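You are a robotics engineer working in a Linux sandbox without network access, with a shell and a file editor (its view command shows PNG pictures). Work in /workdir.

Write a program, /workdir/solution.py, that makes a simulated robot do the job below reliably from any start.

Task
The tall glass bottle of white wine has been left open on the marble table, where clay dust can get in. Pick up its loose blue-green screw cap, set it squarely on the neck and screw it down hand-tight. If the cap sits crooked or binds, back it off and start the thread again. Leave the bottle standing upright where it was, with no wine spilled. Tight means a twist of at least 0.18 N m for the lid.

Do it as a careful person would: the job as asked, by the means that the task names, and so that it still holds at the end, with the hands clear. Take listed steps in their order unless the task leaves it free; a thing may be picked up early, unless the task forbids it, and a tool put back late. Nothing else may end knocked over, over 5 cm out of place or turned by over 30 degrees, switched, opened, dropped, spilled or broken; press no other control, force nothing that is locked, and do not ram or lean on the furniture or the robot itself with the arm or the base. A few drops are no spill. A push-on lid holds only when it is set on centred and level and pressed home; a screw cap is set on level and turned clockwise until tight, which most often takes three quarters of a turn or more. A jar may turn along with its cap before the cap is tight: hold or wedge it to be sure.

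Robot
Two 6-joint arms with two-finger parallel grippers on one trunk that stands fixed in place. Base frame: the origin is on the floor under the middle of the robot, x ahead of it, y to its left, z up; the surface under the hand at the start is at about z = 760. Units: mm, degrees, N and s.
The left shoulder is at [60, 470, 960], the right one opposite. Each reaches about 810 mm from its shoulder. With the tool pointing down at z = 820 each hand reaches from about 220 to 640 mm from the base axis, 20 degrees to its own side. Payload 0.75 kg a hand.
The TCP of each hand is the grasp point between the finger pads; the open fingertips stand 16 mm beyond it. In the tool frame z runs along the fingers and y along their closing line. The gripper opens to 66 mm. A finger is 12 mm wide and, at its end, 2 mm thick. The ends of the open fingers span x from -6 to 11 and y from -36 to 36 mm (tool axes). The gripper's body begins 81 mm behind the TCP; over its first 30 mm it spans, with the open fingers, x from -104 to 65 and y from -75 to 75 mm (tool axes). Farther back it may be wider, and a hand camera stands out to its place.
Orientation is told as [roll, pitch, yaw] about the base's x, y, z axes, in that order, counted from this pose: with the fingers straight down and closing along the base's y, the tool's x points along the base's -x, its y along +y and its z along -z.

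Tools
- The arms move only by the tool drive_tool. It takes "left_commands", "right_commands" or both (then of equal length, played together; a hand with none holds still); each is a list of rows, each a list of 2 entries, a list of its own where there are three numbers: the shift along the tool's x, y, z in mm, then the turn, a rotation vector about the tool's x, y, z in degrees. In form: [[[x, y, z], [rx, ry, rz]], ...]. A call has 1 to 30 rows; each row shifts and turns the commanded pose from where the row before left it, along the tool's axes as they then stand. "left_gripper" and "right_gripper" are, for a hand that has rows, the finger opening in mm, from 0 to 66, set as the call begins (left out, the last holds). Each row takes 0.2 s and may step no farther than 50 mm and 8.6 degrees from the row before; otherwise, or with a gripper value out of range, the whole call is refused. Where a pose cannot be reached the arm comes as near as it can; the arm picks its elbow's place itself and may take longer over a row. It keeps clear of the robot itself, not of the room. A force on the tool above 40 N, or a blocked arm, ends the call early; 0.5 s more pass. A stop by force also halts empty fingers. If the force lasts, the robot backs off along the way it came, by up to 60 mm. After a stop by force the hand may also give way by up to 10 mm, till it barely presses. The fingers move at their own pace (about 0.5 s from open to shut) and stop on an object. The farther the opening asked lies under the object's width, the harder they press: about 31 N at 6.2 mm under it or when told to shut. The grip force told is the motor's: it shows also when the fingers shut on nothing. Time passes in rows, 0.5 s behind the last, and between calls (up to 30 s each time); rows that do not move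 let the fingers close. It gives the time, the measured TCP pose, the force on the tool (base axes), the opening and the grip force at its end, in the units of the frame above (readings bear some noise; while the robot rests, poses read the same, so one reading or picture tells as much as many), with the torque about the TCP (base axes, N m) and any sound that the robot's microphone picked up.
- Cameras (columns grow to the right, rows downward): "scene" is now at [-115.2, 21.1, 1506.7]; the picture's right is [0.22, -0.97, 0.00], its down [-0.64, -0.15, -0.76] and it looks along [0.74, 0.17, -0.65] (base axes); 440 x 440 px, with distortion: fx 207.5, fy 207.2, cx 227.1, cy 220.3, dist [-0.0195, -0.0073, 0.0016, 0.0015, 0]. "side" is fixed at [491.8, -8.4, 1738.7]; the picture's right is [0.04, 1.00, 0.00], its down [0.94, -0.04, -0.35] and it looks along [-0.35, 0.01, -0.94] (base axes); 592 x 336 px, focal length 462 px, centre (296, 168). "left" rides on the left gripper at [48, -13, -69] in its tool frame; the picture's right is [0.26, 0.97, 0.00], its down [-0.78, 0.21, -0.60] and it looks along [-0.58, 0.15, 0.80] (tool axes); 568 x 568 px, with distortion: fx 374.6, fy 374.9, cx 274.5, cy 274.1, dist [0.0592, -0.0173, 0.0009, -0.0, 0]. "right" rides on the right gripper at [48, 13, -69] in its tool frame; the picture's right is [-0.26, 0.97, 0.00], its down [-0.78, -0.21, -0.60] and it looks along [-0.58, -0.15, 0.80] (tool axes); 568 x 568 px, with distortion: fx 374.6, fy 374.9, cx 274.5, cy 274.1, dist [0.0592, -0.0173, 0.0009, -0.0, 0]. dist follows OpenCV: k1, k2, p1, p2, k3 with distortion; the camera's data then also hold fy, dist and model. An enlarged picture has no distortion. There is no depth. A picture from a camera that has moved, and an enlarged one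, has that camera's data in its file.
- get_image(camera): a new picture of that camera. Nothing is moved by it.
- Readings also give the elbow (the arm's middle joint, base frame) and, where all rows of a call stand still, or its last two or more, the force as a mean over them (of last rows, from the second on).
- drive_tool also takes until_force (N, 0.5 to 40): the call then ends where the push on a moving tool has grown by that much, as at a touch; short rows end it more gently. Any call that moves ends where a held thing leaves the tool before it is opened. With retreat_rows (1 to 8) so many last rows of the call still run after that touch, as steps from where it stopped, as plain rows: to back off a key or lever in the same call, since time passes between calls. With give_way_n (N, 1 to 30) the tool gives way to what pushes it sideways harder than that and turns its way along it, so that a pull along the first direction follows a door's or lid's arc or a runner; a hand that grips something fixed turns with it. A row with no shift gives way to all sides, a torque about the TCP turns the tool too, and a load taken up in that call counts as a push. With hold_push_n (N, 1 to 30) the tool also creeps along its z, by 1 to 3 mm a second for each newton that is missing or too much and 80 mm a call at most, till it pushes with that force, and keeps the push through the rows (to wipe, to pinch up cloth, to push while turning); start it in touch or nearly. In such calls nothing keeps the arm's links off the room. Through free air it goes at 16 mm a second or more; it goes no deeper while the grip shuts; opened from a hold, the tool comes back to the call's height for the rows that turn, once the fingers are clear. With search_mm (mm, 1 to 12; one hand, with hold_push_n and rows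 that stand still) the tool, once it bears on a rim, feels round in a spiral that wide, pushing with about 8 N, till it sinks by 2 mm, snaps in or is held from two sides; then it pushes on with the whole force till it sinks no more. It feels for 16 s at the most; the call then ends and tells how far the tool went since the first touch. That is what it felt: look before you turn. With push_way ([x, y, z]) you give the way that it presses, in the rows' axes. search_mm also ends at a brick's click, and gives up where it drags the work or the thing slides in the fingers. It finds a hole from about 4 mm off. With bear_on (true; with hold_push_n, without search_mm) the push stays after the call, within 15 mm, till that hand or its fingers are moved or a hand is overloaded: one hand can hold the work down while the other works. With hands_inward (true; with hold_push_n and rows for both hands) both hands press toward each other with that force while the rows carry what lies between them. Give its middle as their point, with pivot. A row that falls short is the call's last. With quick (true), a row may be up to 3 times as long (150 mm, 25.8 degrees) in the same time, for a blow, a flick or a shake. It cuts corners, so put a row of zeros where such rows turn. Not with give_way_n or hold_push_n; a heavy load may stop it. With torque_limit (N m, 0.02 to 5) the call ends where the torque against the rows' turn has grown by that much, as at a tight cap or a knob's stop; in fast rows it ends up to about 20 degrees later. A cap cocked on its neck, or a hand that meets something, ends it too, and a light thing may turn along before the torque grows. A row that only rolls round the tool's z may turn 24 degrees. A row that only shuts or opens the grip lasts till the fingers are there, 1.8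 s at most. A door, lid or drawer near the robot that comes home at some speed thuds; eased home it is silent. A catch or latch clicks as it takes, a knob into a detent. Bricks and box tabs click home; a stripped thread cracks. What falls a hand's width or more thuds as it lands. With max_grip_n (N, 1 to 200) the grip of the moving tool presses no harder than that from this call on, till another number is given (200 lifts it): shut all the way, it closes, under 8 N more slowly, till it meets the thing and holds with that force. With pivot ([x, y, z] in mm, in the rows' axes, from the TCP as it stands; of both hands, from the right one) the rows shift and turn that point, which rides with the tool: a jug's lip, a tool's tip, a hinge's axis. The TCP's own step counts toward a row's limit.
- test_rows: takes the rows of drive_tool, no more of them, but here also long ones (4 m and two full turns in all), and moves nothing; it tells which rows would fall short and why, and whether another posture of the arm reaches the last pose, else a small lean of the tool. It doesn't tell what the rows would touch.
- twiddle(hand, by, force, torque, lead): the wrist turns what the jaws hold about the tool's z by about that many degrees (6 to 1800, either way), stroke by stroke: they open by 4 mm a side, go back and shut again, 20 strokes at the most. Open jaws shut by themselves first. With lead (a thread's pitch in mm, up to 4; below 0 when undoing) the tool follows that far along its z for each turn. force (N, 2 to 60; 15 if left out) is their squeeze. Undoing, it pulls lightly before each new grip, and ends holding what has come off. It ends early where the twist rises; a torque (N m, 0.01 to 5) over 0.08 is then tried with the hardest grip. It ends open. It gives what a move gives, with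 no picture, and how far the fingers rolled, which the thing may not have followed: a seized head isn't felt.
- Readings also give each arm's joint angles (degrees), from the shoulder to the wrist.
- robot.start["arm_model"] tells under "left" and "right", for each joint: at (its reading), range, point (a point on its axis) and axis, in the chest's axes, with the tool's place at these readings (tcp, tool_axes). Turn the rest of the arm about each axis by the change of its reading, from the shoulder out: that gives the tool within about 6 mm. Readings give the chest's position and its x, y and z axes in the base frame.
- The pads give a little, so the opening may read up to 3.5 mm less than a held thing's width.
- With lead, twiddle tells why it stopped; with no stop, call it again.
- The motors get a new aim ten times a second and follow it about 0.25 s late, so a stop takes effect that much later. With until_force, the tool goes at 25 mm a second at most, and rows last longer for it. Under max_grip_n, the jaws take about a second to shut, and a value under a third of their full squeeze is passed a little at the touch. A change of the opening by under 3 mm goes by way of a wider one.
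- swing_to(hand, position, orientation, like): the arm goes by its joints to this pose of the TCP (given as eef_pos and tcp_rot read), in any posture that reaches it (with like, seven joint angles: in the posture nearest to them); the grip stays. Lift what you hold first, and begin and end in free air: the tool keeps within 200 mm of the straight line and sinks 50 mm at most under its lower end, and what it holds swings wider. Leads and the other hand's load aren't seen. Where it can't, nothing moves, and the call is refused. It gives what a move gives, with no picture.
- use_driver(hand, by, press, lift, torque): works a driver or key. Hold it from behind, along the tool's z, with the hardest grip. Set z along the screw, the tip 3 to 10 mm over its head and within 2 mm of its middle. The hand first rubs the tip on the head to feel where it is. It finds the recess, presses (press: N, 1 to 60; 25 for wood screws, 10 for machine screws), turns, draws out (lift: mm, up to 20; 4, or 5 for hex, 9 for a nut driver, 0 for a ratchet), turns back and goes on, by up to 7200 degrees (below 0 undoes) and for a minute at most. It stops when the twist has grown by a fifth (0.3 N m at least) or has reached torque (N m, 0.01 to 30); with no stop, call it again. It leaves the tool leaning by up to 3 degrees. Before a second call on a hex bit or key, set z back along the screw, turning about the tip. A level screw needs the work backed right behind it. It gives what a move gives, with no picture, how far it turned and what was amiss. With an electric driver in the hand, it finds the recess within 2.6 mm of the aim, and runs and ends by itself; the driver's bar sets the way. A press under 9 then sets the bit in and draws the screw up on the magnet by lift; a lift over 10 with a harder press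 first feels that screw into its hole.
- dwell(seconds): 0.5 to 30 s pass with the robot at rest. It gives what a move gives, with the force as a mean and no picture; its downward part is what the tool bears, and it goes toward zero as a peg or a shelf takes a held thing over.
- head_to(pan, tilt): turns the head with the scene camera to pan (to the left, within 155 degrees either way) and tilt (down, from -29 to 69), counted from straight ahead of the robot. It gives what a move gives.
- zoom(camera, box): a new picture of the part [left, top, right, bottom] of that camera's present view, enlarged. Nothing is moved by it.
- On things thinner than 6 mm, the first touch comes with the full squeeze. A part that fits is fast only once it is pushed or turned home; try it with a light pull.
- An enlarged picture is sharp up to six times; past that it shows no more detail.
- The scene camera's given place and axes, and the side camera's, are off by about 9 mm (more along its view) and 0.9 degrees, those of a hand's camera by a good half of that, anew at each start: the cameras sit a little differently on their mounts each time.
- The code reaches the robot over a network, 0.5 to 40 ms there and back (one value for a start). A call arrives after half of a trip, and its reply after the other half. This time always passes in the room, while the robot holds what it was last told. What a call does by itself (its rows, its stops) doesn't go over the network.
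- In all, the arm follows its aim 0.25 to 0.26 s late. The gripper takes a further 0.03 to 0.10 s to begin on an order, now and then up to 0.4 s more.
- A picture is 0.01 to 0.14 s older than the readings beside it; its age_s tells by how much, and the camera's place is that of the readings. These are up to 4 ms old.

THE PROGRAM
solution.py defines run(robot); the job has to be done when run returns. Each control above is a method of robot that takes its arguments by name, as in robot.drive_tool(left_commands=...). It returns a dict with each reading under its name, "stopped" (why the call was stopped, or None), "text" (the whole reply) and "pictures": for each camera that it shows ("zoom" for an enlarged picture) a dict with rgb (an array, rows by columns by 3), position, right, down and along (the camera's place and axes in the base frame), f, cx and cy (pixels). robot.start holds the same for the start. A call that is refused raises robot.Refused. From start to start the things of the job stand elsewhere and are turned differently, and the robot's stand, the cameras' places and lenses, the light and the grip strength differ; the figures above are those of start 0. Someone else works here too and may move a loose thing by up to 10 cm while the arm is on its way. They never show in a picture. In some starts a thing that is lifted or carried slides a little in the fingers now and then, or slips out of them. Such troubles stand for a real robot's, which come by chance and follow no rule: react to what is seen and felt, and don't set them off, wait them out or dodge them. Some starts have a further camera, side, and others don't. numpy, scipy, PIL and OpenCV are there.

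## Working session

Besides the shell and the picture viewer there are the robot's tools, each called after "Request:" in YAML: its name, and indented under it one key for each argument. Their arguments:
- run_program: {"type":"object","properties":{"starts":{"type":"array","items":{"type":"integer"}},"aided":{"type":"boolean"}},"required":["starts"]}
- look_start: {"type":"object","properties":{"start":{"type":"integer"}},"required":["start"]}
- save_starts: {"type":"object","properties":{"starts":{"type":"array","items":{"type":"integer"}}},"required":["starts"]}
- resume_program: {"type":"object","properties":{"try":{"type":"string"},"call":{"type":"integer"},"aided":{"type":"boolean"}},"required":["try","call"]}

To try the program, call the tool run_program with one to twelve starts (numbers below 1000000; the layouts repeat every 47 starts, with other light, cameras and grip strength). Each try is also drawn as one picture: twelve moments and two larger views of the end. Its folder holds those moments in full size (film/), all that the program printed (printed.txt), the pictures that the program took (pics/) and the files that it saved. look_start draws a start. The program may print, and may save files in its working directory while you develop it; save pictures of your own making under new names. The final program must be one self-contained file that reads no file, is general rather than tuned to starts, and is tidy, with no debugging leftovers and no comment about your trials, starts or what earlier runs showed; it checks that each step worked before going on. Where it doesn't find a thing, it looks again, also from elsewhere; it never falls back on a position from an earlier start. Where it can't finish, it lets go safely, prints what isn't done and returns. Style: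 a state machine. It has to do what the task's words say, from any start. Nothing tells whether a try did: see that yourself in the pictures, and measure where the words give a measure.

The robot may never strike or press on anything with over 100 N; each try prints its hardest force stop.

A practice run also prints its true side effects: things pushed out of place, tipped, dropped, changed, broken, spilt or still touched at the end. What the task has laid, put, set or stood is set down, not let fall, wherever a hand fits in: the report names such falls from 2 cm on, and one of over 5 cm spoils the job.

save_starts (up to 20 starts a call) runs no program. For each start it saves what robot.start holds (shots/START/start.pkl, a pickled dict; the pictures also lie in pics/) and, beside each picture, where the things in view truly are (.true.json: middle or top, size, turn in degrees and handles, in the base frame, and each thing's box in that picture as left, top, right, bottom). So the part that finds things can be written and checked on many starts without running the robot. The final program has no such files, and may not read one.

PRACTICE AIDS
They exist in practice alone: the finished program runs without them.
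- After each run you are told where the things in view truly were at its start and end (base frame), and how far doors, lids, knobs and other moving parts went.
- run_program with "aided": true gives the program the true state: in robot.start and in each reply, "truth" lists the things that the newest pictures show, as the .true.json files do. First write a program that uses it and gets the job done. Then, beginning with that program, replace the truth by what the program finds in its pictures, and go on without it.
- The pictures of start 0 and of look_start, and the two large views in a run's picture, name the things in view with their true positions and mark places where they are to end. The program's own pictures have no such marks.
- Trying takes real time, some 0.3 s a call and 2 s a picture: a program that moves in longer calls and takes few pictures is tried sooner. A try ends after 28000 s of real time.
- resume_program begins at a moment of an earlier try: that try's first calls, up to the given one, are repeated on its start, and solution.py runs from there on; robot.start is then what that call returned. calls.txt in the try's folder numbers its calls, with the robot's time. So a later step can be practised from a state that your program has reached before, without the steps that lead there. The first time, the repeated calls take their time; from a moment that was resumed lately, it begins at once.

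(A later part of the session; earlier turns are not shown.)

View /workdir/out/a.png

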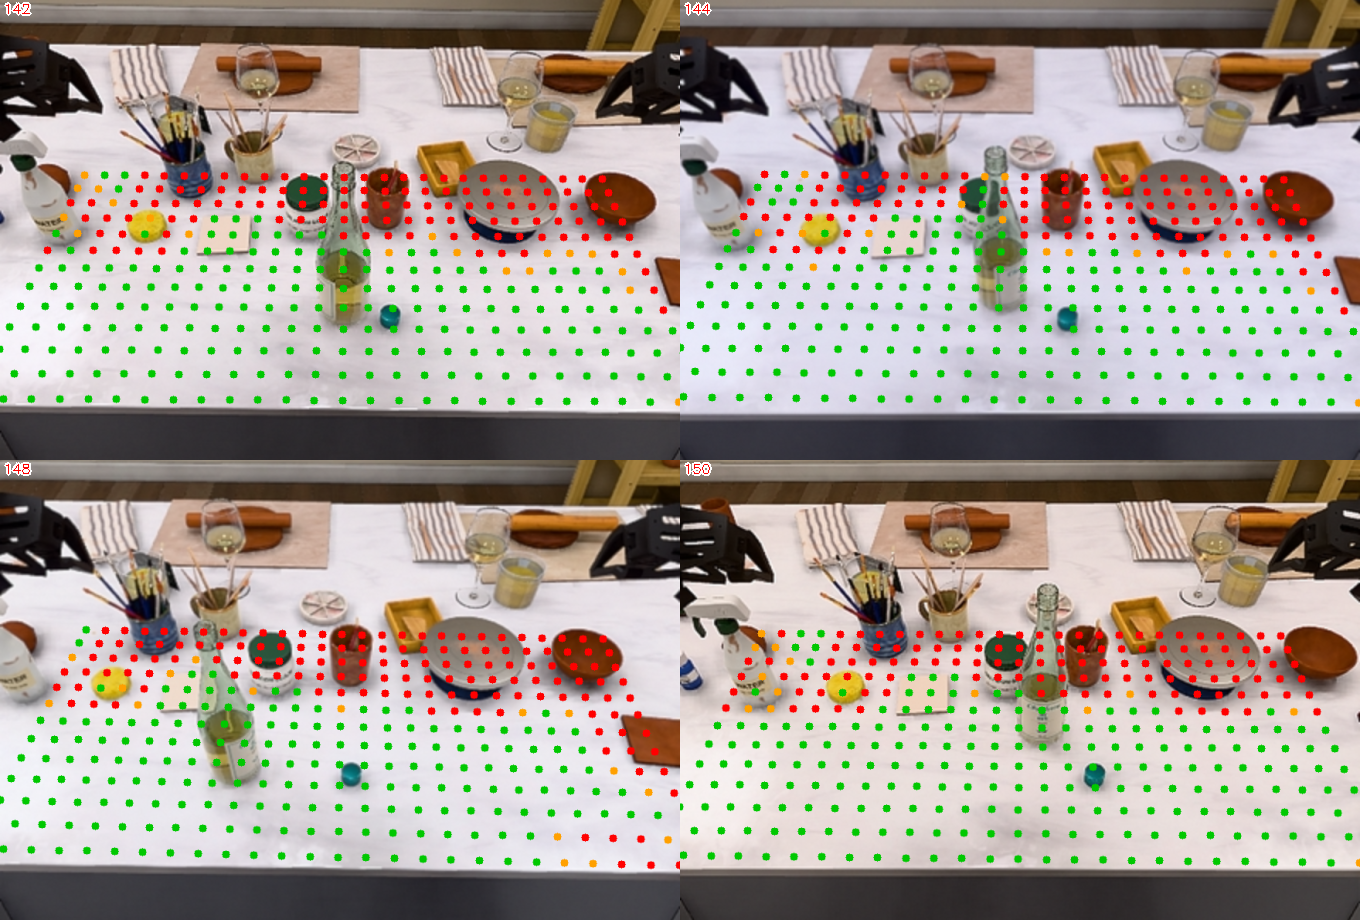

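```bash
cd /workdir && cat build.sh && wc -l dev/p*.py && cat dev/p7_job.py
```

```text
#!/bin/bash
cd /workdir
if [ "$1" = final ]; then cat dev/p[0-9]*.py > solution.py; else cat dev/p[0-9]*.py dev/rec.py dev/harness.py $(for n in "$@"; do echo dev/$n.py; done) > solution.py; fi
python3 -m py_compile solution.py; date
  202 dev/p1_geom.py
  156 dev/p2_calib.py
  225 dev/p3_rig.py
   85 dev/p4_things.py
  264 dev/p5_vision.py
  288 dev/p6_plan.py
  621 dev/p7_job.py
 1841 total


# ---------------------------------------------------------------- the job

# Hand poses high over the table: bearing and distance from the shoulder, height, the fingers' way, lean and roll.
LOOKOUTS = [(54, 360, 1150, 44, 10, 0), (32, 340, 1130, 59, 25, 0), (44, 390, 1128, 54, 45, 0), (60, 330, 1130, 14, 35, 0),
            (34, 310, 1160, 4, 5, 0), (42, 360, 1140, 39, 22, 30), (24, 380, 1135, 29, 40, -20)]
PARKED = LOOKOUTS[-1]
WORK_AREA = np.array([(200, 420, TABLE), (200, -420, TABLE), (560, 0, TABLE + BOTTLE_HEIGHT)])
HEAD_TILT = 48
TIGHT_TWIST, FIRM_TWIST = 0.3, 0.2
LANDING_FORCE = 15.0
LOOSE_TILT = 15
MOST_TURN = 620
MOST_VISITS = 12


class Moved(Trouble):
    """The bottle or the cap is no longer where it was seen."""


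class Job:
    """A state machine: each state is a method that does one step, checks it and returns the next state."""

    def __init__(self, robot):
        self.robot, self.rig = robot, Rig(robot)
        self.planner = Planner(self.rig.chains)
        self.bottle = self.cap = self.plan = self.capper = self.helper = None
        self.held = None      # the cap in the capper's tool frame, while that carries it
        self.neck = None      # the mouth where the helper's camera places it
        self.mouth = None     # the mouth where the capper has to aim
        self.tip = 0.0        # how far the bottle is tipped toward the helper
        self.free_places = []
        self.on_neck = self.tight = False
        self.misses = []      # where the cap has landed on the rim, counted from the mouth
        self.aim = np.zeros(3)

    def run(self):
        state, visits = self.survey, Counter()
        while state:
            visits[state] += 1
            if visits[state] > MOST_VISITS:
                state = self.give_up
            try:
                state = state()
            except (Trouble, self.robot.Refused) as trouble:
                print(f"{state.__name__}: {trouble}")
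                state = self.recover

    # ------------------------------------------------------------ states

    def survey(self):
        """Look round the table with both hands, to learn how the arms and cameras truly stand."""
        rig, views = self.rig, []
        rig.turn_head(0, HEAD_TILT)
        for lookout in LOOKOUTS:
            rig.drive({arm: arm.aims([self.lookout_posture(arm, lookout)], 35)[0] for arm in rig.arms.values()})
            views += [rig.look(hand) for hand in HANDS]
        for hand, arm in rig.arms.items():
            rig.calibration.fit_fingers([view for view in views if view.camera == hand], arm.told(), arm.opening())
        rig.calibration.fit(views + [rig.zoom("scene", (560, y, 830), 310) for y in (150, -150)])
        return self.find

    def find(self):
        """Find the bottle and the cap, with the head first and then with the hands from several places."""
        bottle = cap = None
        for view in self.search_views(*self.rig.arms.values()):
            bottle = bottle or self.find_bottle(view)
            cap = cap or self.find_cap(view) or (bottle and self.find_cap_on(bottle, view.camera))
            if bottle and cap:
                self.bottle, self.cap = bottle, cap
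                self.on_neck = cap.p[2] > TABLE + BOTTLE_HEIGHT / 2
                self.free_places = bare_places(view, bottle.p)[:12:3] + [cap.middle] * (not self.on_neck)
                return self.come_to_cap if self.on_neck else self.approach
        raise Trouble("the cap is not to be seen" if bottle else "no standing bottle is to be seen")

    def approach(self):
        """Bring the capper to the cap, or else the helper, to pass it on."""
        plan, pose = self.planner.choose(self.cap.middle, self.bottle.p)
        self.adopt(plan)
        if pose is None:
            self.lead_with(plan.helper)
            pose, _ = self.planner.pick(plan.helper, plan.lean, self.cap.middle, self.bottle.p)
        if pose is None:
            return self.turn_over
        self.move(self.capper, backed_off(pose, PICK_RUN_UP))
        return self.pick

    def pick(self):
        """See from close by how the cap stands, take it and lift it."""
        arm = self.capper
        guess, self.cap = self.cap, locate_on_table(self.rig.zoom(arm.name, self.cap.middle, 45), self.cap, 25)
        if self.cap.match < GOOD_MATCH or np.linalg.norm(self.cap.middle - guess.middle) > 40:
            raise Moved("the cap on the table is not where it was")
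        if self.cap.tilt > LOOSE_TILT or arm.name != self.plan.capper:
            return self.turn_over
        self.take_from_table(leaning(azimuth(arm.tool().R[:, 2]), self.plan.lean))
        return self.carry

    def turn_over(self):
        """Take a cap that has fallen over or stands awkwardly, and set it down upright, or nearer to that."""
        self.clear_hands()
        hand, take, put, place = self.planner.turning_over(self.cap, self.free_places, self.bottle.p)
        self.lead_with(hand)
        self.move(self.capper, backed_off(pick_pose(self.cap.middle, take), PICK_RUN_UP))
        self.take_from_table(take)
        self.put_on_table(put, place)
        return self.recover

    def carry(self):
        """Bring the cap over the neck."""
        self.check_held()
        plan, _ = self.planner.choose(self.cap.middle, self.bottle.p, self.plan)
        if plan.grasp != (self.capper.name, self.plan.lean) or self.held_askew():
            return self.set_down
        self.adopt(plan)
        self.move(self.capper, self.over_neck(HOVER))
        return self.watch

    def come_to_cap(self):
        """Bring the empty capper over a cap that already sits on the neck."""
        plans = self.planner.plans(self.bottle.p)
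        if not plans:
            raise Trouble("no hand reaches the neck")
        self.adopt(plans[0])
        self.move(self.capper, self.at_cap(np.mean(self.plan.stroke)).shifted(60 * UP))
        self.capper.line(self.capper.tool().shifted(-15 * UP))
        guess = Body(self.mouth - SEAT_DEPTH * UP)
        self.cap = locate_cap(self.rig.zoom(self.capper.name, guess.middle, 55), guess, 24)
        if self.cap.match < GOOD_MATCH:
            raise Moved("the cap on the neck is not where it was")
        self.mouth = self.cap.p + SEAT_DEPTH * UP
        return self.pluck if self.cap.tilt > LOOSE_TILT else self.watch

    def pluck(self):
        """Take a cap that hangs loosely askew on the mouth, and lift it off."""
        arm = self.capper
        goal = turning_pose(self.cap.middle, self.way(), self.plan.lean)
        arm.line(goal, 10)
        arm.settle(goal, 1.5, 2)
        arm.ease()
        self.shut_on_cap()
        self.held, self.mouth, self.on_neck = self.cap.seen_from(arm.tool()), self.cap.p, False
        self.lift_clear(HOVER)
        return self.carry

    def watch(self):
        """Bring the helper's camera to the neck."""
        self.move(self.helper, self.planner.watching_pose(self.plan, self.bottle.p))
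        if self.on_neck:
            cap = self.sight(CAP_ON_NECK, self.helper.name, Body(self.bottle.p - SEAT_DEPTH * UP), 24, "the cap on the neck", 3)
            self.neck = Body(cap.p + SEAT_DEPTH * UP)
            return self.hold
        self.neck = self.sight(NECK, self.helper.name, self.bottle, 24, "the neck")
        self.mouth = (self.bottle.p + self.neck.p) / 2
        return self.align

    def align(self):
        """Level the cap and bring it over the middle of the mouth, by both hands' cameras."""
        arm, self.aim = self.capper, best_aim(self.misses, self.plan.seating)
        for _ in range(8):
            offset, axis = self.measure_carried()
            if self.held_askew():
                print("the cap has turned in the fingers")
                return self.set_down
            if offset[2] < 14 and np.hypot(*(offset - self.aim)[:2]) < 0.9 and angle_between(axis, UP) < 2:
                break
            goal = self.over_neck(17 if offset[2] > 28 else 8)
            if np.linalg.norm(goal.p - arm.tool().p) > 8:
                arm.line(goal.shifted(2 * UP), 10)
            arm.settle(goal, 0.5, 2.5)
        return self.seat

    def seat(self):
        """Lower the cap onto the thread and let it settle there."""
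        arm = self.capper
        offsets = [pose.outer(self.held.p) - self.mouth for pose in self.lower(arm, self.over_neck(-SEAT_DEPTH), 0)]
        depth, _ = self.measure_on_neck()
        if depth < SEAT_DEPTH - 4 or offsets[-1][2] > -SEAT_DEPTH / 2:
            print("the cap did not go down on the neck")
            self.misses.append(next((offset for offset in offsets if offset[2] < 2), offsets[-1]) * [1, 1, 0])
            return self.lift_off
        self.mouth = arm.tool().outer(self.held.p) + depth * UP
        arm.ease()
        self.held, self.on_neck = None, True
        self.draw_back()
        return self.hold

    def hold(self):
        """See that the cap sits squarely, and take the neck with the helper."""
        depth, tilt = self.measure_on_neck()
        if depth < SEAT_DEPTH - 1.5 or tilt > 5:
            print("the cap sits crooked")
            return self.back_off
        if not self.plan.holds_upright and depth < SNUG_DEPTH:
            return self.run_down
        self.hold_neck()
        return self.screw

    def run_down(self):
        """Turn the cap down the easy part of the thread, where the bottle needs no holding."""
        rehearsal = self.rehearse()
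        for _ in range(int(MOST_TURN / np.ptp(self.plan.stroke))):
            self.stroke(*rehearsal)
            if self.measure_on_neck()[0] > SNUG_DEPTH + 0.3:
                self.draw_back()
                return self.hold
        print("the cap binds")
        return self.back_off

    def screw(self):
        """Turn the cap clockwise, stroke by stroke, until it twice refuses to go on. An unheld bottle is pressed down."""
        rehearsal, turned, stops = self.rehearse(), 0.0, 0
        press, most = (3, MOST_TURN) if self.plan.hold else (9, 140)
        while stops < 2 and turned < most:
            angle, stopped = self.stroke(*rehearsal, press)
            turned += angle
            stops = (stops + 1 if angle < 32 else 1) if stopped else 0
        self.tight = stops == 2
        return self.inspect

    def inspect(self):
        """Let go of the bottle and see that the cap stopped at the foot of the thread."""
        self.release_neck()
        self.draw_back()
        depth, tilt = self.measure_on_neck()
        if depth < TIGHT_DEPTH - 0.7 or tilt > 5:
            print("the cap binds, or its thread has not caught")
            self.tight = False
            return self.back_off
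        return self.finish if self.tight else self.recover if self.plan.hold else self.give_up

    def back_off(self):
        """Unscrew a cap that sits crooked or binds, until it lifts off."""
        arm, (first, last) = self.capper, self.plan.stroke
        if self.plan.holds_upright:
            self.hold_neck()
        for _ in range(10):
            self.take_cap(last)
            for way in np.linspace(last, first, 8)[1:]:
                self.turn_to(way)
            rest = arm.tool()
            for rise in (5, 10, 15):
                arm.correct(rest.shifted(rise * UP), 0, 0)
            if arm.tool().p[2] - rest.p[2] > 8 and arm.grips():
                self.held, self.on_neck = self.cap.seen_from(rest), False
                return self.lift_off
            arm.ease()
            arm.grip(LOOSE)
        raise Trouble("the cap does not come off")

    def lift_off(self):
        self.lift_clear(14)
        return self.align

    def set_down(self):
        """Put the carried cap back on the table, to take it anew."""
        self.put_cap_down()
        return self.recover

    def recover(self):
        """Get both hands clear of the bottle and look again."""
        self.planner.failed += [self.plan] * bool(self.plan)
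        if not (self.held and self.capper.grips()):
            self.clear_hands()
            return self.find
        self.lift_clear(HOVER)
        self.park(self.helper)
        self.park(self.capper)
        self.bottle = next(filter(None, map(self.find_bottle, self.search_views(self.helper))), None) or self.bottle
        return self.carry

    def finish(self):
        self.clear_hands()
        bottle = self.find_bottle(self.rig.zoom("scene", WORK_AREA, 40))
        if not (bottle and self.find_cap_on(bottle, "scene")):
            raise Trouble("the capped bottle is not to be seen standing")
        print("done: the cap is screwed down tight and the bottle stands upright")

    def give_up(self):
        for step in (self.put_cap_down, self.clear_hands):
            try:
                step()
            except (Trouble, self.robot.Refused) as trouble:
                print(trouble)
        print("not done: " + ("the last look at the bottle failed" if self.tight else
                              "the cap is not screwed down tight" if self.on_neck else "the cap is not on the bottle"))

    # ------------------------------------------------------------ looking

    def search_views(self, *arms):
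        rig = self.rig
        yield rig.zoom("scene", WORK_AREA, 40)
        for pan in (35, -35, 0):
            rig.turn_head(pan, HEAD_TILT)
            yield rig.zoom("scene", WORK_AREA @ rot(-pan * UP), 40)
        for lookout in LOOKOUTS[:3] + [PARKED]:
            for arm in arms:
                arm.swing(self.lookout_posture(arm, lookout))
                yield rig.look(arm.name)

    def close_look_at_bottle(self, camera, guess):
        view = self.rig.zoom(camera, [guess.p, guess.p - BOTTLE_HEIGHT * UP], 55)
        return locate(BOTTLE, view, guess, 14, 0.5, 3), view

    def find_bottle(self, view):
        found = (self.close_look_at_bottle(view.camera, guess) for guess in bottle_places(view)[:3] if guess.match > 0.24)
        return next((bottle for bottle, look in found if bottle.match > GOOD_MATCH and holds_wine(bottle, look)), None)

    def find_cap(self, view):
        found = (locate_on_table(self.rig.zoom(view.camera, guess.middle, 45), guess, 10, 3) for guess in cap_places(view)[:3])
        return next((cap for cap in found if cap.match > GOOD_MATCH), None)

    def find_cap_on(self, bottle, camera):
        cap = locate_cap(self.rig.zoom(camera, bottle.p, 45), Body(bottle.p - SEAT_DEPTH * UP), 14)
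        return cap if cap.match > GOOD_MATCH else None

    def sight(self, shape, camera, guess, reach, name, tilt=1.0):
        """Find a thing close to where it is expected."""
        points = shape.outline(guess, self.rig.lens(camera).pose.p)[0]
        body = locate(shape, self.rig.zoom(camera, points, reach + 3), guess, reach, tilt)
        if body.match < GOOD_MATCH or np.linalg.norm(body.p - guess.p) > 1.6 * reach:
            raise Moved(f"{name} is not where it was")
        return body

    def check_bottle(self):
        """Raise if the head sees the bottle in another place. An arm that hides it is no reason to stop."""
        bottle, _ = self.close_look_at_bottle("scene", self.bottle)
        if bottle.match < GOOD_MATCH:
            bottle = self.find_bottle(self.rig.zoom("scene", WORK_AREA, 40)) or self.bottle
        if np.hypot(*(bottle.p - self.bottle.p)[:2]) > 14:
            self.bottle = bottle
            raise Moved("the bottle has been moved")

    def check_held(self):
        """See how the cap lies in the fingers."""
        arm = self.capper
        if not arm.grips():
            raise Moved("the cap has slipped out")
        cap = locate_cap(self.rig.look(arm.name), self.held.carried_by(arm.tool()), 12)
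        if cap.match > GOOD_MATCH:
            self.held = cap.seen_from(arm.tool())

    def held_askew(self):
        return angle_between(self.held.axis, leaning(0, self.plan.lean)[2]) > LOOSE_TILT

    def sight_cap_on_neck(self, reach):
        guess = Body(self.mouth - SEAT_DEPTH * UP).carried_by(self.tipped())
        self.cap = self.sight(CAP, self.capper.name, guess, reach, "the cap on the neck", 3)
        self.mouth = self.mouth + self.cap.p - guess.p

    def side_look(self, shape, expected, reach):
        """The helper's view of the neck, and in it the cap, which is expected at an offset from the mouth."""
        view = self.rig.zoom(self.helper.name, [self.neck.p - 44 * UP, self.neck.p + expected.p + CAP_HEIGHT * UP], 8 + reach)
        cap = locate(shape, view, Body(self.neck.p + expected.p, expected.axis), reach, 6)
        if cap.match < FAIR_MATCH:
            raise Moved("the cap is not at the neck")
        return view, cap

    def measure_carried(self):
        """The carried cap's offset from the mouth and its axis. Brings `held` and `mouth` up to date."""
        arm = self.capper
        if not arm.grips():
            raise Moved("the cap has slipped out")
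        cap = self.held.carried_by(arm.tool())
        view = self.rig.zoom(arm.name, [cap.p + CAP_HEIGHT * UP, self.mouth - 15 * UP], 24)
        cap = locate(CAP, view, cap, 10, 10)
        if cap.match < FAIR_MATCH:
            raise Moved("the cap is not to be seen in the fingers")
        expected = cap.p - self.mouth
        side, seen = self.side_look(CAP, Body(expected, cap.axis), 22 if expected[2] > 28 else 8)
        self.neck = locate(NECK, side, self.neck, 8, 0.8, 4)
        if self.neck.match < GOOD_MATCH:
            raise Moved("the neck is not where it was")
        sight = self.neck.p - side.pose.p
        offset = offset_from_neck(cap, view, seen.p - self.neck.p, sight)
        axis = unit(fused([(each.axis, (each.p - eye.pose.p) * [1, 1, 0], (0.7, 1, 2.5)) for each, eye in ((seen, side), (cap, view))]))
        self.neck = Body(seen.p - offset)
        self.held, self.mouth = Body(cap.p, axis).seen_from(arm.tool()), cap.p - offset
        return offset, axis

    def measure_on_neck(self):
        """How far the cap covers the neck, and its tilt."""
        view, cap = self.side_look(CAP_ON_NECK, Body(-0.6 * SEAT_DEPTH * UP), 13)
        depth = depth_on_neck(cap, view)
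        if depth is None:
            raise Moved("the neck is not under the cap")
        if depth > SEAT_DEPTH - 3:
            self.neck = Body(cap.p + depth * UP)
        return depth, cap.tilt

    # ------------------------------------------------------------ moving

    def adopt(self, plan):
        self.plan, self.mouth = plan, self.bottle.p
        self.lead_with(plan.capper)

    def lead_with(self, hand):
        self.capper, self.helper = sorted(self.rig.arms.values(), key=lambda arm: arm.name != hand)
        self.park(self.helper)

    @staticmethod
    def lookout_posture(arm, lookout):
        bearing, distance, height, way, lean, roll = lookout
        inward = -np.sign(arm.chain.shoulder[1])
        place = np.r_[(arm.chain.shoulder + distance * heading(inward * bearing))[:2], height]
        return max(arm.chain.solutions(Pose(place, leaning(inward * way, lean) @ rot([0, 0, -inward * roll]))), key=lambda q: q[4])

    def over_neck(self, height):
        held = self.held if height < HOVER else Body(self.held.p, leaning(0, self.plan.lean)[2])
        return carrying_pose(held, self.mouth + self.aim + height * UP, self.plan.seating, self.plan.lean)

    def tipped(self):
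        return tipping(self.mouth, self.plan.hold[0] if self.tip else 0, self.tip)

    def at_cap(self, way):
        return self.tipped() * turning_pose(self.mouth + (CAP_HEIGHT / 2 - SEAT_DEPTH) * UP, way, self.plan.lean)

    def way(self):
        """The capper's compass way about the bottle's axis."""
        return azimuth(self.capper.tool().R[:, 2] @ self.tipped().R)

    def route(self, arm, goal):
        other = next(each for each in self.rig.arms.values() if each is not arm)
        shape = np.r_[hand_points(arm.opening()), HELD_CAP[:len(HELD_CAP) * arm.grips()]]
        obstacle = arm_points(other.chain, other.posture(), hand_points(other.opening()))
        return self.planner.route(arm.name, arm.posture(), goal, shape, self.bottle.p, obstacle)

    def move(self, arm, pose):
        """Go to a pose round the bottle, with a look at the bottle after each leg of the way."""
        goal, loaded = self.planner.posture(arm.name, pose, 3), arm.grips()
        if goal is None:
            raise Trouble(f"the {arm.name} arm cannot reach {np.round(pose.p)}")
        for corner in self.route(arm, goal):
            start = arm.posture()
            legs = int(np.linalg.norm(arm.chain.pose(corner).p - arm.tool().p) / 130) + 1
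            for leg in np.linspace(start, corner, legs + 1)[1:]:
                arm.swing(leg)
                if loaded and not arm.grips():
                    raise Moved("the cap has slipped out")
                self.check_bottle()

    def park(self, arm):
        goal = self.lookout_posture(arm, PARKED)
        if np.abs(goal - arm.posture()).max() > 6:
            for corner in self.route(arm, goal) if self.bottle else [goal]:
                arm.swing(corner)

    def clear_hands(self):
        """Open both hands, draw them straight back from what they are at, and park them."""
        self.held = None
        if self.tip:
            self.release_neck()
        arms = (self.capper, self.helper) if self.plan else self.rig.arms.values()
        for arm in arms:
            if arm.opening() < FULLY_OPEN - 3:
                arm.ease()
                arm.grip(FULLY_OPEN)
            tool = arm.tool()
            near = tool.p[2] < TABLE + 70 or (self.bottle and np.linalg.norm(tool.p - self.bottle.p + 25 * UP) < 80)
            for clear in (backed_off(tool, 70), backed_off(tool, 25).shifted(50 * UP), tool.shifted(60 * UP)) * bool(near):
                if self.planner.posture(arm.name, clear, 3) is not None:
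                    arm.line(clear)
                    break
        for arm in arms:
            self.park(arm)

    @staticmethod
    def lower(arm, goal, beyond):
        """Feel down toward a pose, in small steps that keep the hand over it, until something bears the hand.
        Returns the poses on the way."""
        poses = [arm.tool()]
        for height in np.arange(poses[0].p[2] - goal.p[2], -beyond - 13, -2.5)[1:]:
            arm.correct(goal.shifted(height * UP), 0, np.array([0.5, 0, 0, 0.5, 0.5, 0.5]))
            poses.append(arm.tool())
            if poses[-1].p[2] - goal.p[2] - height > 8 or arm.read("contact_force")[2] > LANDING_FORCE:
                break
        return poses

    def lift_clear(self, height):
        """If the carried cap is at the neck, lift it straight up to a height over the mouth."""
        tool = self.capper.tool()
        offset = tool.outer(self.held.p) - self.mouth
        if np.hypot(*offset[:2]) < 30 and offset[2] < height:
            self.capper.line(tool.shifted((height - offset[2]) * UP), 6)
        self.release_neck()

    def take_from_table(self, axes):
        """Close in on the cap until two looks agree, take it and lift it. One that lies is taken below its widest."""
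        arm, cap, lying = self.capper, self.cap, abs(self.cap.tilt - 90) < 45
        for look in range(5):
            shape = CAP_ON_TABLE if cap.tilt < 45 else CAP
            guess, cap = cap, self.sight(shape, arm.name, cap, 25, "the cap on the table", 5 if lying else 1)
            distance = 0 if look and np.linalg.norm(cap.middle - guess.middle) < 6 else 30
            goal = backed_off(pick_pose(cap.middle - 6 * lying * UP, axes), distance)
            if bottle_clearance(goal.outer(hand_points(FULLY_OPEN)), self.bottle.p) < 3:
                raise Moved("the cap is too close to the bottle for this grasp")
            if np.linalg.norm(goal.p - arm.tool().p) > 8:
                arm.line(goal.shifted(2 * UP), 10)
            arm.settle(goal, 1.5 + distance / 20, 1.5 + distance / 20)
            if not distance:
                break
        self.shut_on_cap(CAP_HEIGHT if abs(axes[:, 1] @ cap.axis) > 0.7 else 2 * CAP_RADIUS)
        self.held = cap.seen_from(arm.tool())
        arm.line(goal.shifted(25 * UP))
        arm.line(backed_off(goal, PICK_RUN_UP).shifted(15 * UP))

    def put_on_table(self, axes, place):
        arm, pose = self.capper, Pose(place - axes @ self.held.middle, axes)
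        self.move(arm, pose.shifted(60 * UP))
        arm.line(pose.shifted(20 * UP))
        self.lower(arm, pose, 12)
        arm.ease()
        arm.grip(LOOSE)
        self.held = None

    def put_cap_down(self):
        if not (self.held and self.capper.grips()):
            return
        self.lift_clear(HOVER)
        self.park(self.helper)
        picks = [(*self.planner.pick(self.capper.name, self.plan.lean, place, self.bottle.p), place) for place in self.free_places]
        pose, _, place = max(picks, key=lambda pick: pick[1], default=(None, 0, None))
        if pose is None:
            raise Trouble("no free place to put the cap down")
        self.put_on_table(pose.R, place)

    def draw_back(self):
        self.capper.grip(FULLY_OPEN)
        self.capper.line(backed_off(self.capper.tool(), 25))

    def hold_neck(self):
        """Take the neck with the helper. Where that falls short, the capper tips the capped bottle toward it."""
        arm, hold = self.helper, self.plan.hold
        if not hold or arm.grips():
            return
        arm.line(backed_off(holding_pose(self.neck.p, *hold), 28))
        cap = self.sight(CAP_ON_NECK, arm.name, Body(self.neck.p - SEAT_DEPTH * UP), 10, "the cap on the neck", 3)
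        goal = holding_pose(cap.p + SEAT_DEPTH * UP, *hold)
        if hold[2]:
            self.take_cap(np.mean(self.plan.stroke))
            self.tip_bottle(hold[2])
        arm.line(goal, 10)
        arm.settle(goal, 1.0, 3)
        arm.ease()
        if not 21 < arm.grip(0) < 34:
            raise Trouble("the fingers did not close on the neck")

    def release_neck(self):
        arm = self.helper
        if self.tip and not self.capper.grips():
            self.take_cap(np.mean(self.plan.stroke))
        if arm.shut:
            arm.ease()
            arm.grip(FULLY_OPEN)
            arm.line(backed_off(arm.tool(), HOLD_RUN_UP))
        if self.tip:
            self.tip_bottle(0)

    def tip_bottle(self, angle):
        arm, way = self.capper, self.way()
        for self.tip in np.linspace(self.tip, angle, 6)[1:]:
            arm.go(arm.postures([self.at_cap(way)]), 8)
        arm.ease()

    def open_hand_to(self, way):
        """Bring the loose fingers round the cap and turn them to a compass way."""
        arm, now = self.capper, self.way()
        if np.linalg.norm(arm.tool().p - self.at_cap(now).p) > 8 and not arm.shut:
            arm.line(self.at_cap(now), 10)
        if abs(arm.opening() - LOOSE) > 5:
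            arm.grip(LOOSE)
        arm.go(arm.postures([self.at_cap(now + turn) for turn in np.linspace(0, wrap(way - now), 9)[1:]]), learn=0.5)
        arm.settle(self.at_cap(way), 1.5, 2)

    def take_cap(self, way):
        arm = self.capper
        self.open_hand_to(way)
        self.sight_cap_on_neck(8)
        arm.settle(self.at_cap(way), 1.0, 2)
        arm.ease()
        self.shut_on_cap()

    def shut_on_cap(self, width=2 * CAP_RADIUS):
        if not width - 6 < self.capper.grip(0) < width + 5:
            raise Trouble("the fingers did not close on the cap")

    def turn_to(self, way, shift=np.zeros(3)):
        """Turn the capper a little about the neck. Returns the twist that it then bears."""
        arm = self.capper
        halfway = way + wrap(self.way() - way) / 2
        arm.go(arm.postures([self.at_cap(each).shifted(shift) for each in (halfway, way)]))
        return arm.read("torque")[2]

    def rehearse(self):
        """A stroke with loose fingers. Returns its ways, the twist that friction alone shows, and the arm's drift."""
        first, last = self.plan.stroke
        ways = np.linspace(first, last, round((first - last) / 7) + 1)
        self.open_hand_to(first)
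        self.sight_cap_on_neck(8)
        start, idle = self.mouth, [self.turn_to(way) for way in ways[1:]]
        self.sight_cap_on_neck(8)
        drift, self.mouth = self.mouth - start, start
        return ways, np.array(idle), drift

    def stroke(self, ways, idle, drift, press=3):
        """Take the cap, turn it clockwise and let go. Returns the angle and whether the cap resisted."""
        self.take_cap(ways[0])
        arm, width, twists = self.capper, self.capper.opening(), []
        for way, friction, share in zip(ways[1:], idle, np.linspace(0, 1, len(ways))[1:]):
            twists.append(self.turn_to(way, share * drift - press * UP) - friction)
            resists = twists[-1] > TIGHT_TWIST or sum(twists[-3:]) > 3 * FIRM_TWIST + 0.06 or arm.opening() < width - 1.5
            if resists:
                break
        arm.ease()
        arm.grip(LOOSE)
        return ways[0] - way, resists


def run(robot):
    Job(robot).run()
```

```bash
cd /workdir && cat dev/p5_vision.py
```

```text
# ---------------------------------------------------------------- vision

GOOD_MATCH, FAIR_MATCH = 0.4, 0.27    # for a thing in full view, and for a cap between the fingers


def sample(image, pixels):
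    pixels = np.asarray(pixels, np.float32)
    return cv2.remap(image, pixels[..., 0], pixels[..., 1], cv2.INTER_LINEAR, borderMode=cv2.BORDER_REPLICATE)


def tealness(colours):
    """Near 1 on the cap's blue-green, about 0 on greys and lower on warm colours."""
    red, green, blue = np.moveaxis(colours, -1, 0)
    return ((green + blue) / 2 - 0.35 * np.abs(green - blue) - red) / (colours.max(-1) + 18)


def wine_likeness(colours):
    red, green, blue = np.moveaxis(colours, -1, 0)
    return (np.minimum(red, green) - blue - np.abs(red - green)) / (colours.max(-1) + 18)


def edges_of(shape, body, view):
    """The shape's edge points, their pixels and the outward normals in the picture."""
    points, along, outward = shape.outline(body, view.pose.p)
    pixels = view.project(points)
    normals = unit(view.project(points + 0.1 * along) - pixels) @ [[0, 1], [-1, 0]]
    return points, pixels, normals * np.sign(((view.project(points + 0.1 * outward) - pixels) * normals).sum(1))[:, None]


class Edges:
    """How much a picture looks like an edge at given pixels, across given outward normals."""

    def __init__(self, view, blur, robot):
        self.view, self.blur, self.robot = view, max(blur, 0.8), robot.astype(np.float32)
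        self.colours = cv2.GaussianBlur(view.rgb.astype(np.float32), (0, 0), self.blur)
        self.faint = 0.1 * np.percentile(self.colours[::4, ::4], 90) + 3

    def across(self, pixels, normals, distance):
        return sample(self.colours, pixels - distance * normals), sample(self.colours, pixels + distance * normals)

    def in_sight(self, pixels, normals):
        return self.view.shows(pixels, 2) * (1 - sample(self.robot, pixels - (2 * self.blur + 1) * normals))

    def __call__(self, pixels, normals):
        inside, outside = self.across(pixels, normals, self.blur)
        step = np.linalg.norm(inside - outside, axis=-1)
        return step / (step + self.faint) * self.in_sight(pixels, normals) * self.likeness(pixels, normals)


class GlassEdges(Edges):
    """Glass is darker than what lies behind it, unless that is dark itself."""

    def likeness(self, pixels, normals):
        inside, outside = self.across(pixels, normals, 1.5 * self.blur)
        darker = (outside - inside).mean(-1) / self.faint
        return np.maximum(np.clip(0.6 + 2 * darker, 0.3, 1), np.clip(1.3 - outside.mean(-1) / (4 * self.faint), 0, 0.8))


class CapEdges(Edges):
    """The cap's colour lies on the inside only. Shade and the camera itself may tinge the rest with blue."""

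    def __init__(self, view, blur, robot):
        super().__init__(view, blur, robot)
        teal = tealness(self.colours[::4, ::4])
        self.tinge = np.percentile(np.r_[0, np.maximum(teal[teal < 0.22], 0)], 70)

    def likeness(self, pixels, normals):
        inside, outside = map(tealness, self.across(pixels, normals, 2.2 * self.blur + 1))
        return np.clip((inside - outside - 0.02) / 0.12, 0, 1) * np.clip((0.13 + self.tinge - outside) / 0.1, 0.1, 1)


def slide(shape, body, edges, reach, depth):
    """Places, up to `reach` mm across the view and `depth` mm along it, where the outline matches best."""
    view, found = edges.view, []
    eye, distance, span = view.pose.p, np.linalg.norm(body.p - view.pose.p), reach * view.scale(body.p)
    steps = np.linspace(-span, span, 2 * min(int(span / (1.3 * edges.blur)), 60) + 3)
    shifts = np.stack(np.meshgrid(steps, steps), -1).reshape(-1, 2)
    count = int(depth / (0.035 * distance) + 0.5)
    for farther in distance * (1 + 0.035 * np.arange(-count, count + 1)):
        _, pixels, normals = edges_of(shape, Body(eye + farther * unit(body.p - eye), body.axis), view)
        every = slice(None, None, max(len(pixels) // 60, 1))
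        scores = edges(pixels[every, None] + shifts, normals[every, None]).mean(0)
        grid = scores.reshape(len(steps), -1)
        for best in np.flatnonzero((grid == ndimage.maximum_filter(grid, 5)) & (grid > 0.85 * grid.max())):
            found.append(Body(eye + farther * view.rays(view.project(body.p) + shifts[best])[0], body.axis, scores[best]))
    return sorted(found, key=lambda place: -place.match)


def fit(shape, body, levels, guess, sigma):
    """Refine a body's place and tilt on ever finer edges. `sigma`: how far x, y, z and tilt may be off the guess."""
    prior, view = 1 / np.r_[sigma, sigma[3], sigma[3]] ** 2, levels[0].view
    for edges in np.repeat(levels, 3):
        scale, spread = view.scale(body.p), 1.6 * edges.blur
        points, pixels, normals = edges_of(shape, body, view)
        offsets = np.linspace(-2.4 * spread, 2.4 * spread, 21)
        strength = edges(pixels[:, None] + offsets[:, None] * normals[:, None], normals[:, None])
        peaks = (strength[:, 1:-1] >= strength[:, :-2]) & (strength[:, 1:-1] > strength[:, 2:])
        merit = peaks * strength[:, 1:-1] ** 2 * np.exp(-0.5 * (offsets[1:-1] / spread) ** 2)
        rows, best = np.arange(len(points)), merit.argmax(1)
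        a, b, c = (strength[rows, best + i] for i in range(3))
        miss = offsets[best + 1] + (offsets[1] - offsets[0]) * np.clip((a - c) / np.minimum(2 * (a + c - 2 * b), -1e-6), -0.5, 0.5)
        weight = merit[rows, best] / (1 + (miss / spread) ** 2) / ((0.2 * scale) ** 2 + 0.5)
        gain = np.stack([((view.project(points + 0.1 * e) - pixels) * normals).sum(1) * 10 for e in np.eye(3)], 1)
        gain = np.c_[gain, np.radians(np.cross(points - body.p, gain))]
        off = np.r_[body.p - guess.p, turn_onto(guess.axis, body.axis)]
        step = np.linalg.solve(np.diag(prior) + gain.T * weight @ gain, gain.T @ (weight * miss) - prior * off)
        shown = max(edges.in_sight(pixels[:, None], normals[:, None]).sum(), 0.6 * len(points))
        body = Body(body.p + step[:3], rot(step[3:]) @ body.axis, np.sqrt(merit[rows, best]).sum() / shown)
    return body


def locate(shape, view, guess, reach, tilt=1.0, height=None):
    """The best fit of a shape within `reach` mm of a guess, which may be off by about `tilt` and `height`."""
    scale, kind = view.scale(guess.p), GlassEdges if shape in (BOTTLE, NECK) else CapEdges
    if not view.shows(view.project(guess.p), -reach * scale - 0.3 * view.size[0]) or scale > 25:
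        return Body(guess.p, guess.axis)
    robot = view.robot_mask(max(5 * scale, 3))
    levels = [kind(view, blur * shape.spacing * scale, robot) for blur in (0.55, 0.3, 0.15)]
    sigma = np.array([0.6 * reach, 0.6 * reach, height or 0.6 * reach, tilt])
    depth = 1.5 / np.linalg.norm(unit(guess.p - view.pose.p) / sigma[:3])
    starts = slide(shape, guess, levels[0], reach, depth)[:4] or [guess]
    return max((fit(shape, start, levels, guess, sigma) for start in starts), key=lambda body: body.match)


def colours_across(view, middle, normal, half):
    """The colours on a square patch that faces along `normal`, softened a little."""
    side = unit(np.cross(normal, view.pose.R[:, 1]))
    grid = np.array(list(itertools.product(np.linspace(-half, half, 11), repeat=2)))
    colours = cv2.GaussianBlur(view.rgb.astype(np.float32), (0, 0), min(0.3 * view.scale(middle), 8))
    return sample(colours, view.project([middle + grid @ [side, np.cross(side, unit(normal))]]))[0]


def locate_cap(view, guess, reach):
    """The best fit of a cap that may have tilted by some tens of degrees. Green glass alone does not pass for it."""
    axes = [guess.axis] + [rot(22 * heading(way)) @ guess.axis for way in range(0, 360, 60)]
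    fits = [locate(CAP, view, guess.turned_to(axis), reach, 10) for axis in axes]
    cap = max(fits, key=lambda cap: cap.match + 0.03 * (cap is fits[0]))
    return cap if np.median(tealness(colours_across(view, cap.middle, view.pose.p - cap.middle, 9))) > 0.3 else Body(guess.p)


def locate_on_table(view, guess, reach, height=None):
    """The best fit of a cap on the table: upright, upside down or on its side."""
    upright = locate(CAP_ON_TABLE, view, guess.turned_to(UP), reach, 1, height)
    if upright.match > 0.6:
        return upright
    inverted = locate(CAP, view, guess.turned_to(-UP), reach, 1, height)
    lying = max((locate(CAP, view, guess.turned_to(heading(way)), reach, 10, height) for way in range(0, 180, 30)),
                key=lambda cap: cap.match)
    lying = locate(CAP, view, lying.turned_to(lying.axis * [1, 1, 0]), 3, 1)
    return max(upright, inverted, right_way_round(lying, view), key=lambda cap: cap.match)


def right_way_round(cap, view):
    """Tell a cap's ends apart by the one in view: the top is evenly coloured, the hollow is not."""
    cap = cap.turned_to(cap.axis * np.sign((view.pose.p - cap.middle) @ cap.axis))
    dark, light = np.percentile(colours_across(view, cap.p + CAP_HEIGHT * cap.axis, cap.axis, 7)[:, 1], [10, 90])
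    return cap.turned_to(-cap.axis) if light - dark > 0.42 * (light + 10) else cap


def offset_from_neck(cap, view, offset, sight):
    """Refine a cap's offset from the mouth, as one camera has it along its line of `sight`, by a second camera's view.
    One camera alone may take the glass's inner edge for the outer one, and misjudge how far away it is."""
    necks = {shift: locate(NECK, view, Body(cap.p - offset + shift * unit(sight) + 2 * UP), 3, 0.8, 1.5)
             for shift in range(-15, 16, 5)}
    shift = max(necks, key=lambda shift: necks[shift].match - 0.006 * abs(shift))
    if necks[shift].match < 0.33:
        return offset
    return fused([(offset, sight, (0.3, 0.4, 0.013 * np.linalg.norm(sight) + abs(shift))),
                  (cap.p - necks[shift].p, necks[shift].p - view.pose.p, (0.55, 20, 20))])


def depth_on_neck(cap, view):
    """How far a cap covers the neck, by the dark band of the bottle's collar under it. None without such a band."""
    toward, depths = azimuth(view.pose.p - cap.p), np.arange(-8, 26, 0.2)
    arc = cap.p + COLLAR_RADIUS * np.array([heading(toward + turn) for turn in np.linspace(-70, 70, 41)])
    green = cv2.GaussianBlur(view.rgb[..., 1].astype(np.float32), (0, 0), 1)
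    light = np.log(sample(green, view.project(arc + (depths[:, None, None] - COLLAR_DEPTH) * UP)) + 10).mean(1)
    light = ndimage.uniform_filter1d(light, 9)
    darker = np.minimum(light[:-24], light[24:]) - light[12:-12]
    return depths[12 + darker.argmax()] if darker.max() > 0.2 else None


def bottle_places(view):
    """Where on the table a picture shows the bottle's outline round the wine's colour, the likeliest first."""
    edges, found = GlassEdges(view, 1.0, view.robot_mask(7)), []
    wine = np.clip(wine_likeness(edges.colours) / 0.3, 0, 1)
    offsets = np.array(list(itertools.product(np.arange(-48, 50, 6), np.arange(-48, 50, 4), [0])))
    for x, y in itertools.product(range(150, 700, 100), range(-500, 550, 100)):
        mouth = np.array([x, y, TABLE + BOTTLE_HEIGHT])
        points, _, normals = edges_of(BOTTLE, Body(mouth), view)
        scores = edges(view.project(points[::4, None] + offsets), normals[::4, None]).mean(0)
        core = mouth - np.outer(np.linspace(0.6, 0.75, 4) * BOTTLE_HEIGHT, UP)
        scores *= 0.4 + 0.6 * sample(wine, view.project(core[:, None] + offsets)).mean(0)
        found.append(Body(mouth + offsets[scores.argmax()], match=scores.max()))
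    return sorted(found, key=lambda place: -place.match)


def holds_wine(bottle, view):
    """Whether a fair part of the bottle's belly has the wine's colour."""
    side = unit(np.cross(bottle.p - view.pose.p, UP))
    belly = bottle.p - np.linspace(0.6, 0.9, 12)[:, None, None] * BOTTLE_HEIGHT * UP + np.linspace(-20, 20, 5)[:, None] * side
    colours = sample(cv2.GaussianBlur(view.rgb.astype(np.float32), (0, 0), 2), view.project(belly))
    return (wine_likeness(colours) > 0.12).mean() > 0.22


def teal_spots(view):
    """Middle pixel and area of each patch in the cap's colour, the largest first."""
    colours = cv2.GaussianBlur(view.rgb.astype(np.float32), (0, 0), 1.0)
    teal = (tealness(colours) > 0.3) & (np.abs(colours[..., 1] - colours[..., 2]) < 0.28 * colours.max(-1))
    labels, count = ndimage.label(ndimage.binary_fill_holes(ndimage.binary_opening(teal, iterations=2)))
    spots = [(np.argwhere(labels == n).mean(0)[::-1], (labels == n).sum()) for n in range(1, count + 1)]
    return sorted(spots, key=lambda spot: -spot[1])


def cap_places(view):
    """Where on the table a picture shows a patch of the cap's colour and size, the likeliest first."""
    found = []
    for pixel, area in teal_spots(view):
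        middle = view.at_height(pixel, TABLE + CAP_HEIGHT / 2)
        share = area / (2 * CAP_RADIUS * view.scale(middle)) ** 2
        if 0.15 < share < 2.2 and 50 < middle[0] < 800 and abs(middle[1]) < 800:
            found.append(Body(middle - CAP_HEIGHT / 2 * UP, match=-abs(np.log(share / 0.8))))
    return sorted(found, key=lambda place: -place.match)


def bare_table(view):
    """The pixels that are about as light as the table top."""
    light = cv2.GaussianBlur(view.rgb, (0, 0), 1.5).min(2)
    return (light > max(0.65 * np.percentile(light, 92), 50)).astype(np.float32)


def table_round(place, least, most):
    """Points on the table between two distances from a place."""
    steps = np.arange(-most, most + 1, 6)
    return np.array([(place[0] + x, place[1] + y, TABLE) for x in steps for y in steps if least <= np.hypot(x, y) <= most])


def free_places(view, bottle):
    """Places for the cap, well away from the bottle, round which a picture shows nothing but the table."""
    bare, found = bare_table(view), []
    for place in np.array(list(itertools.product((330, 370, 290), range(-280, 281, 40), [TABLE + CAP_HEIGHT / 2]))):
        pixels = view.project([table_round(place, 0, 60)])
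        if view.shows(pixels).all() and sample(bare, pixels).all() and np.hypot(*(place - bottle.p)[:2]) > 160:
            found.append(place)
    return sorted(found, key=lambda place: abs(place[1]))


def crowding(view, cap, bottle):
    """The share of the table round the cap that is covered by other things than the bottle and the robot."""
    known = np.maximum(bare_table(view), view.robot_mask(7))
    cv2.fillConvexPoly(known, cv2.convexHull(edges_of(BOTTLE, bottle, view)[1].astype(np.int32)), 1)
    return 1 - sample(known, view.project([table_round(cap.middle, 42, 90)])).mean()


def fused(measurements):
    """One vector from several, each given with its line of sight and its errors sideways, upward and along that."""
    total, weighted = np.zeros((3, 3)), np.zeros(3)
    for value, sight, sigma in measurements:
        sideways = unit(np.cross(sight, UP))
        axes = np.array([sideways, np.cross(sideways, unit(sight)), unit(sight)]) / np.array(sigma)[:, None]
        total, weighted = total + axes.T @ axes, weighted + axes.T @ axes @ value
    return np.linalg.solve(total, weighted)
```

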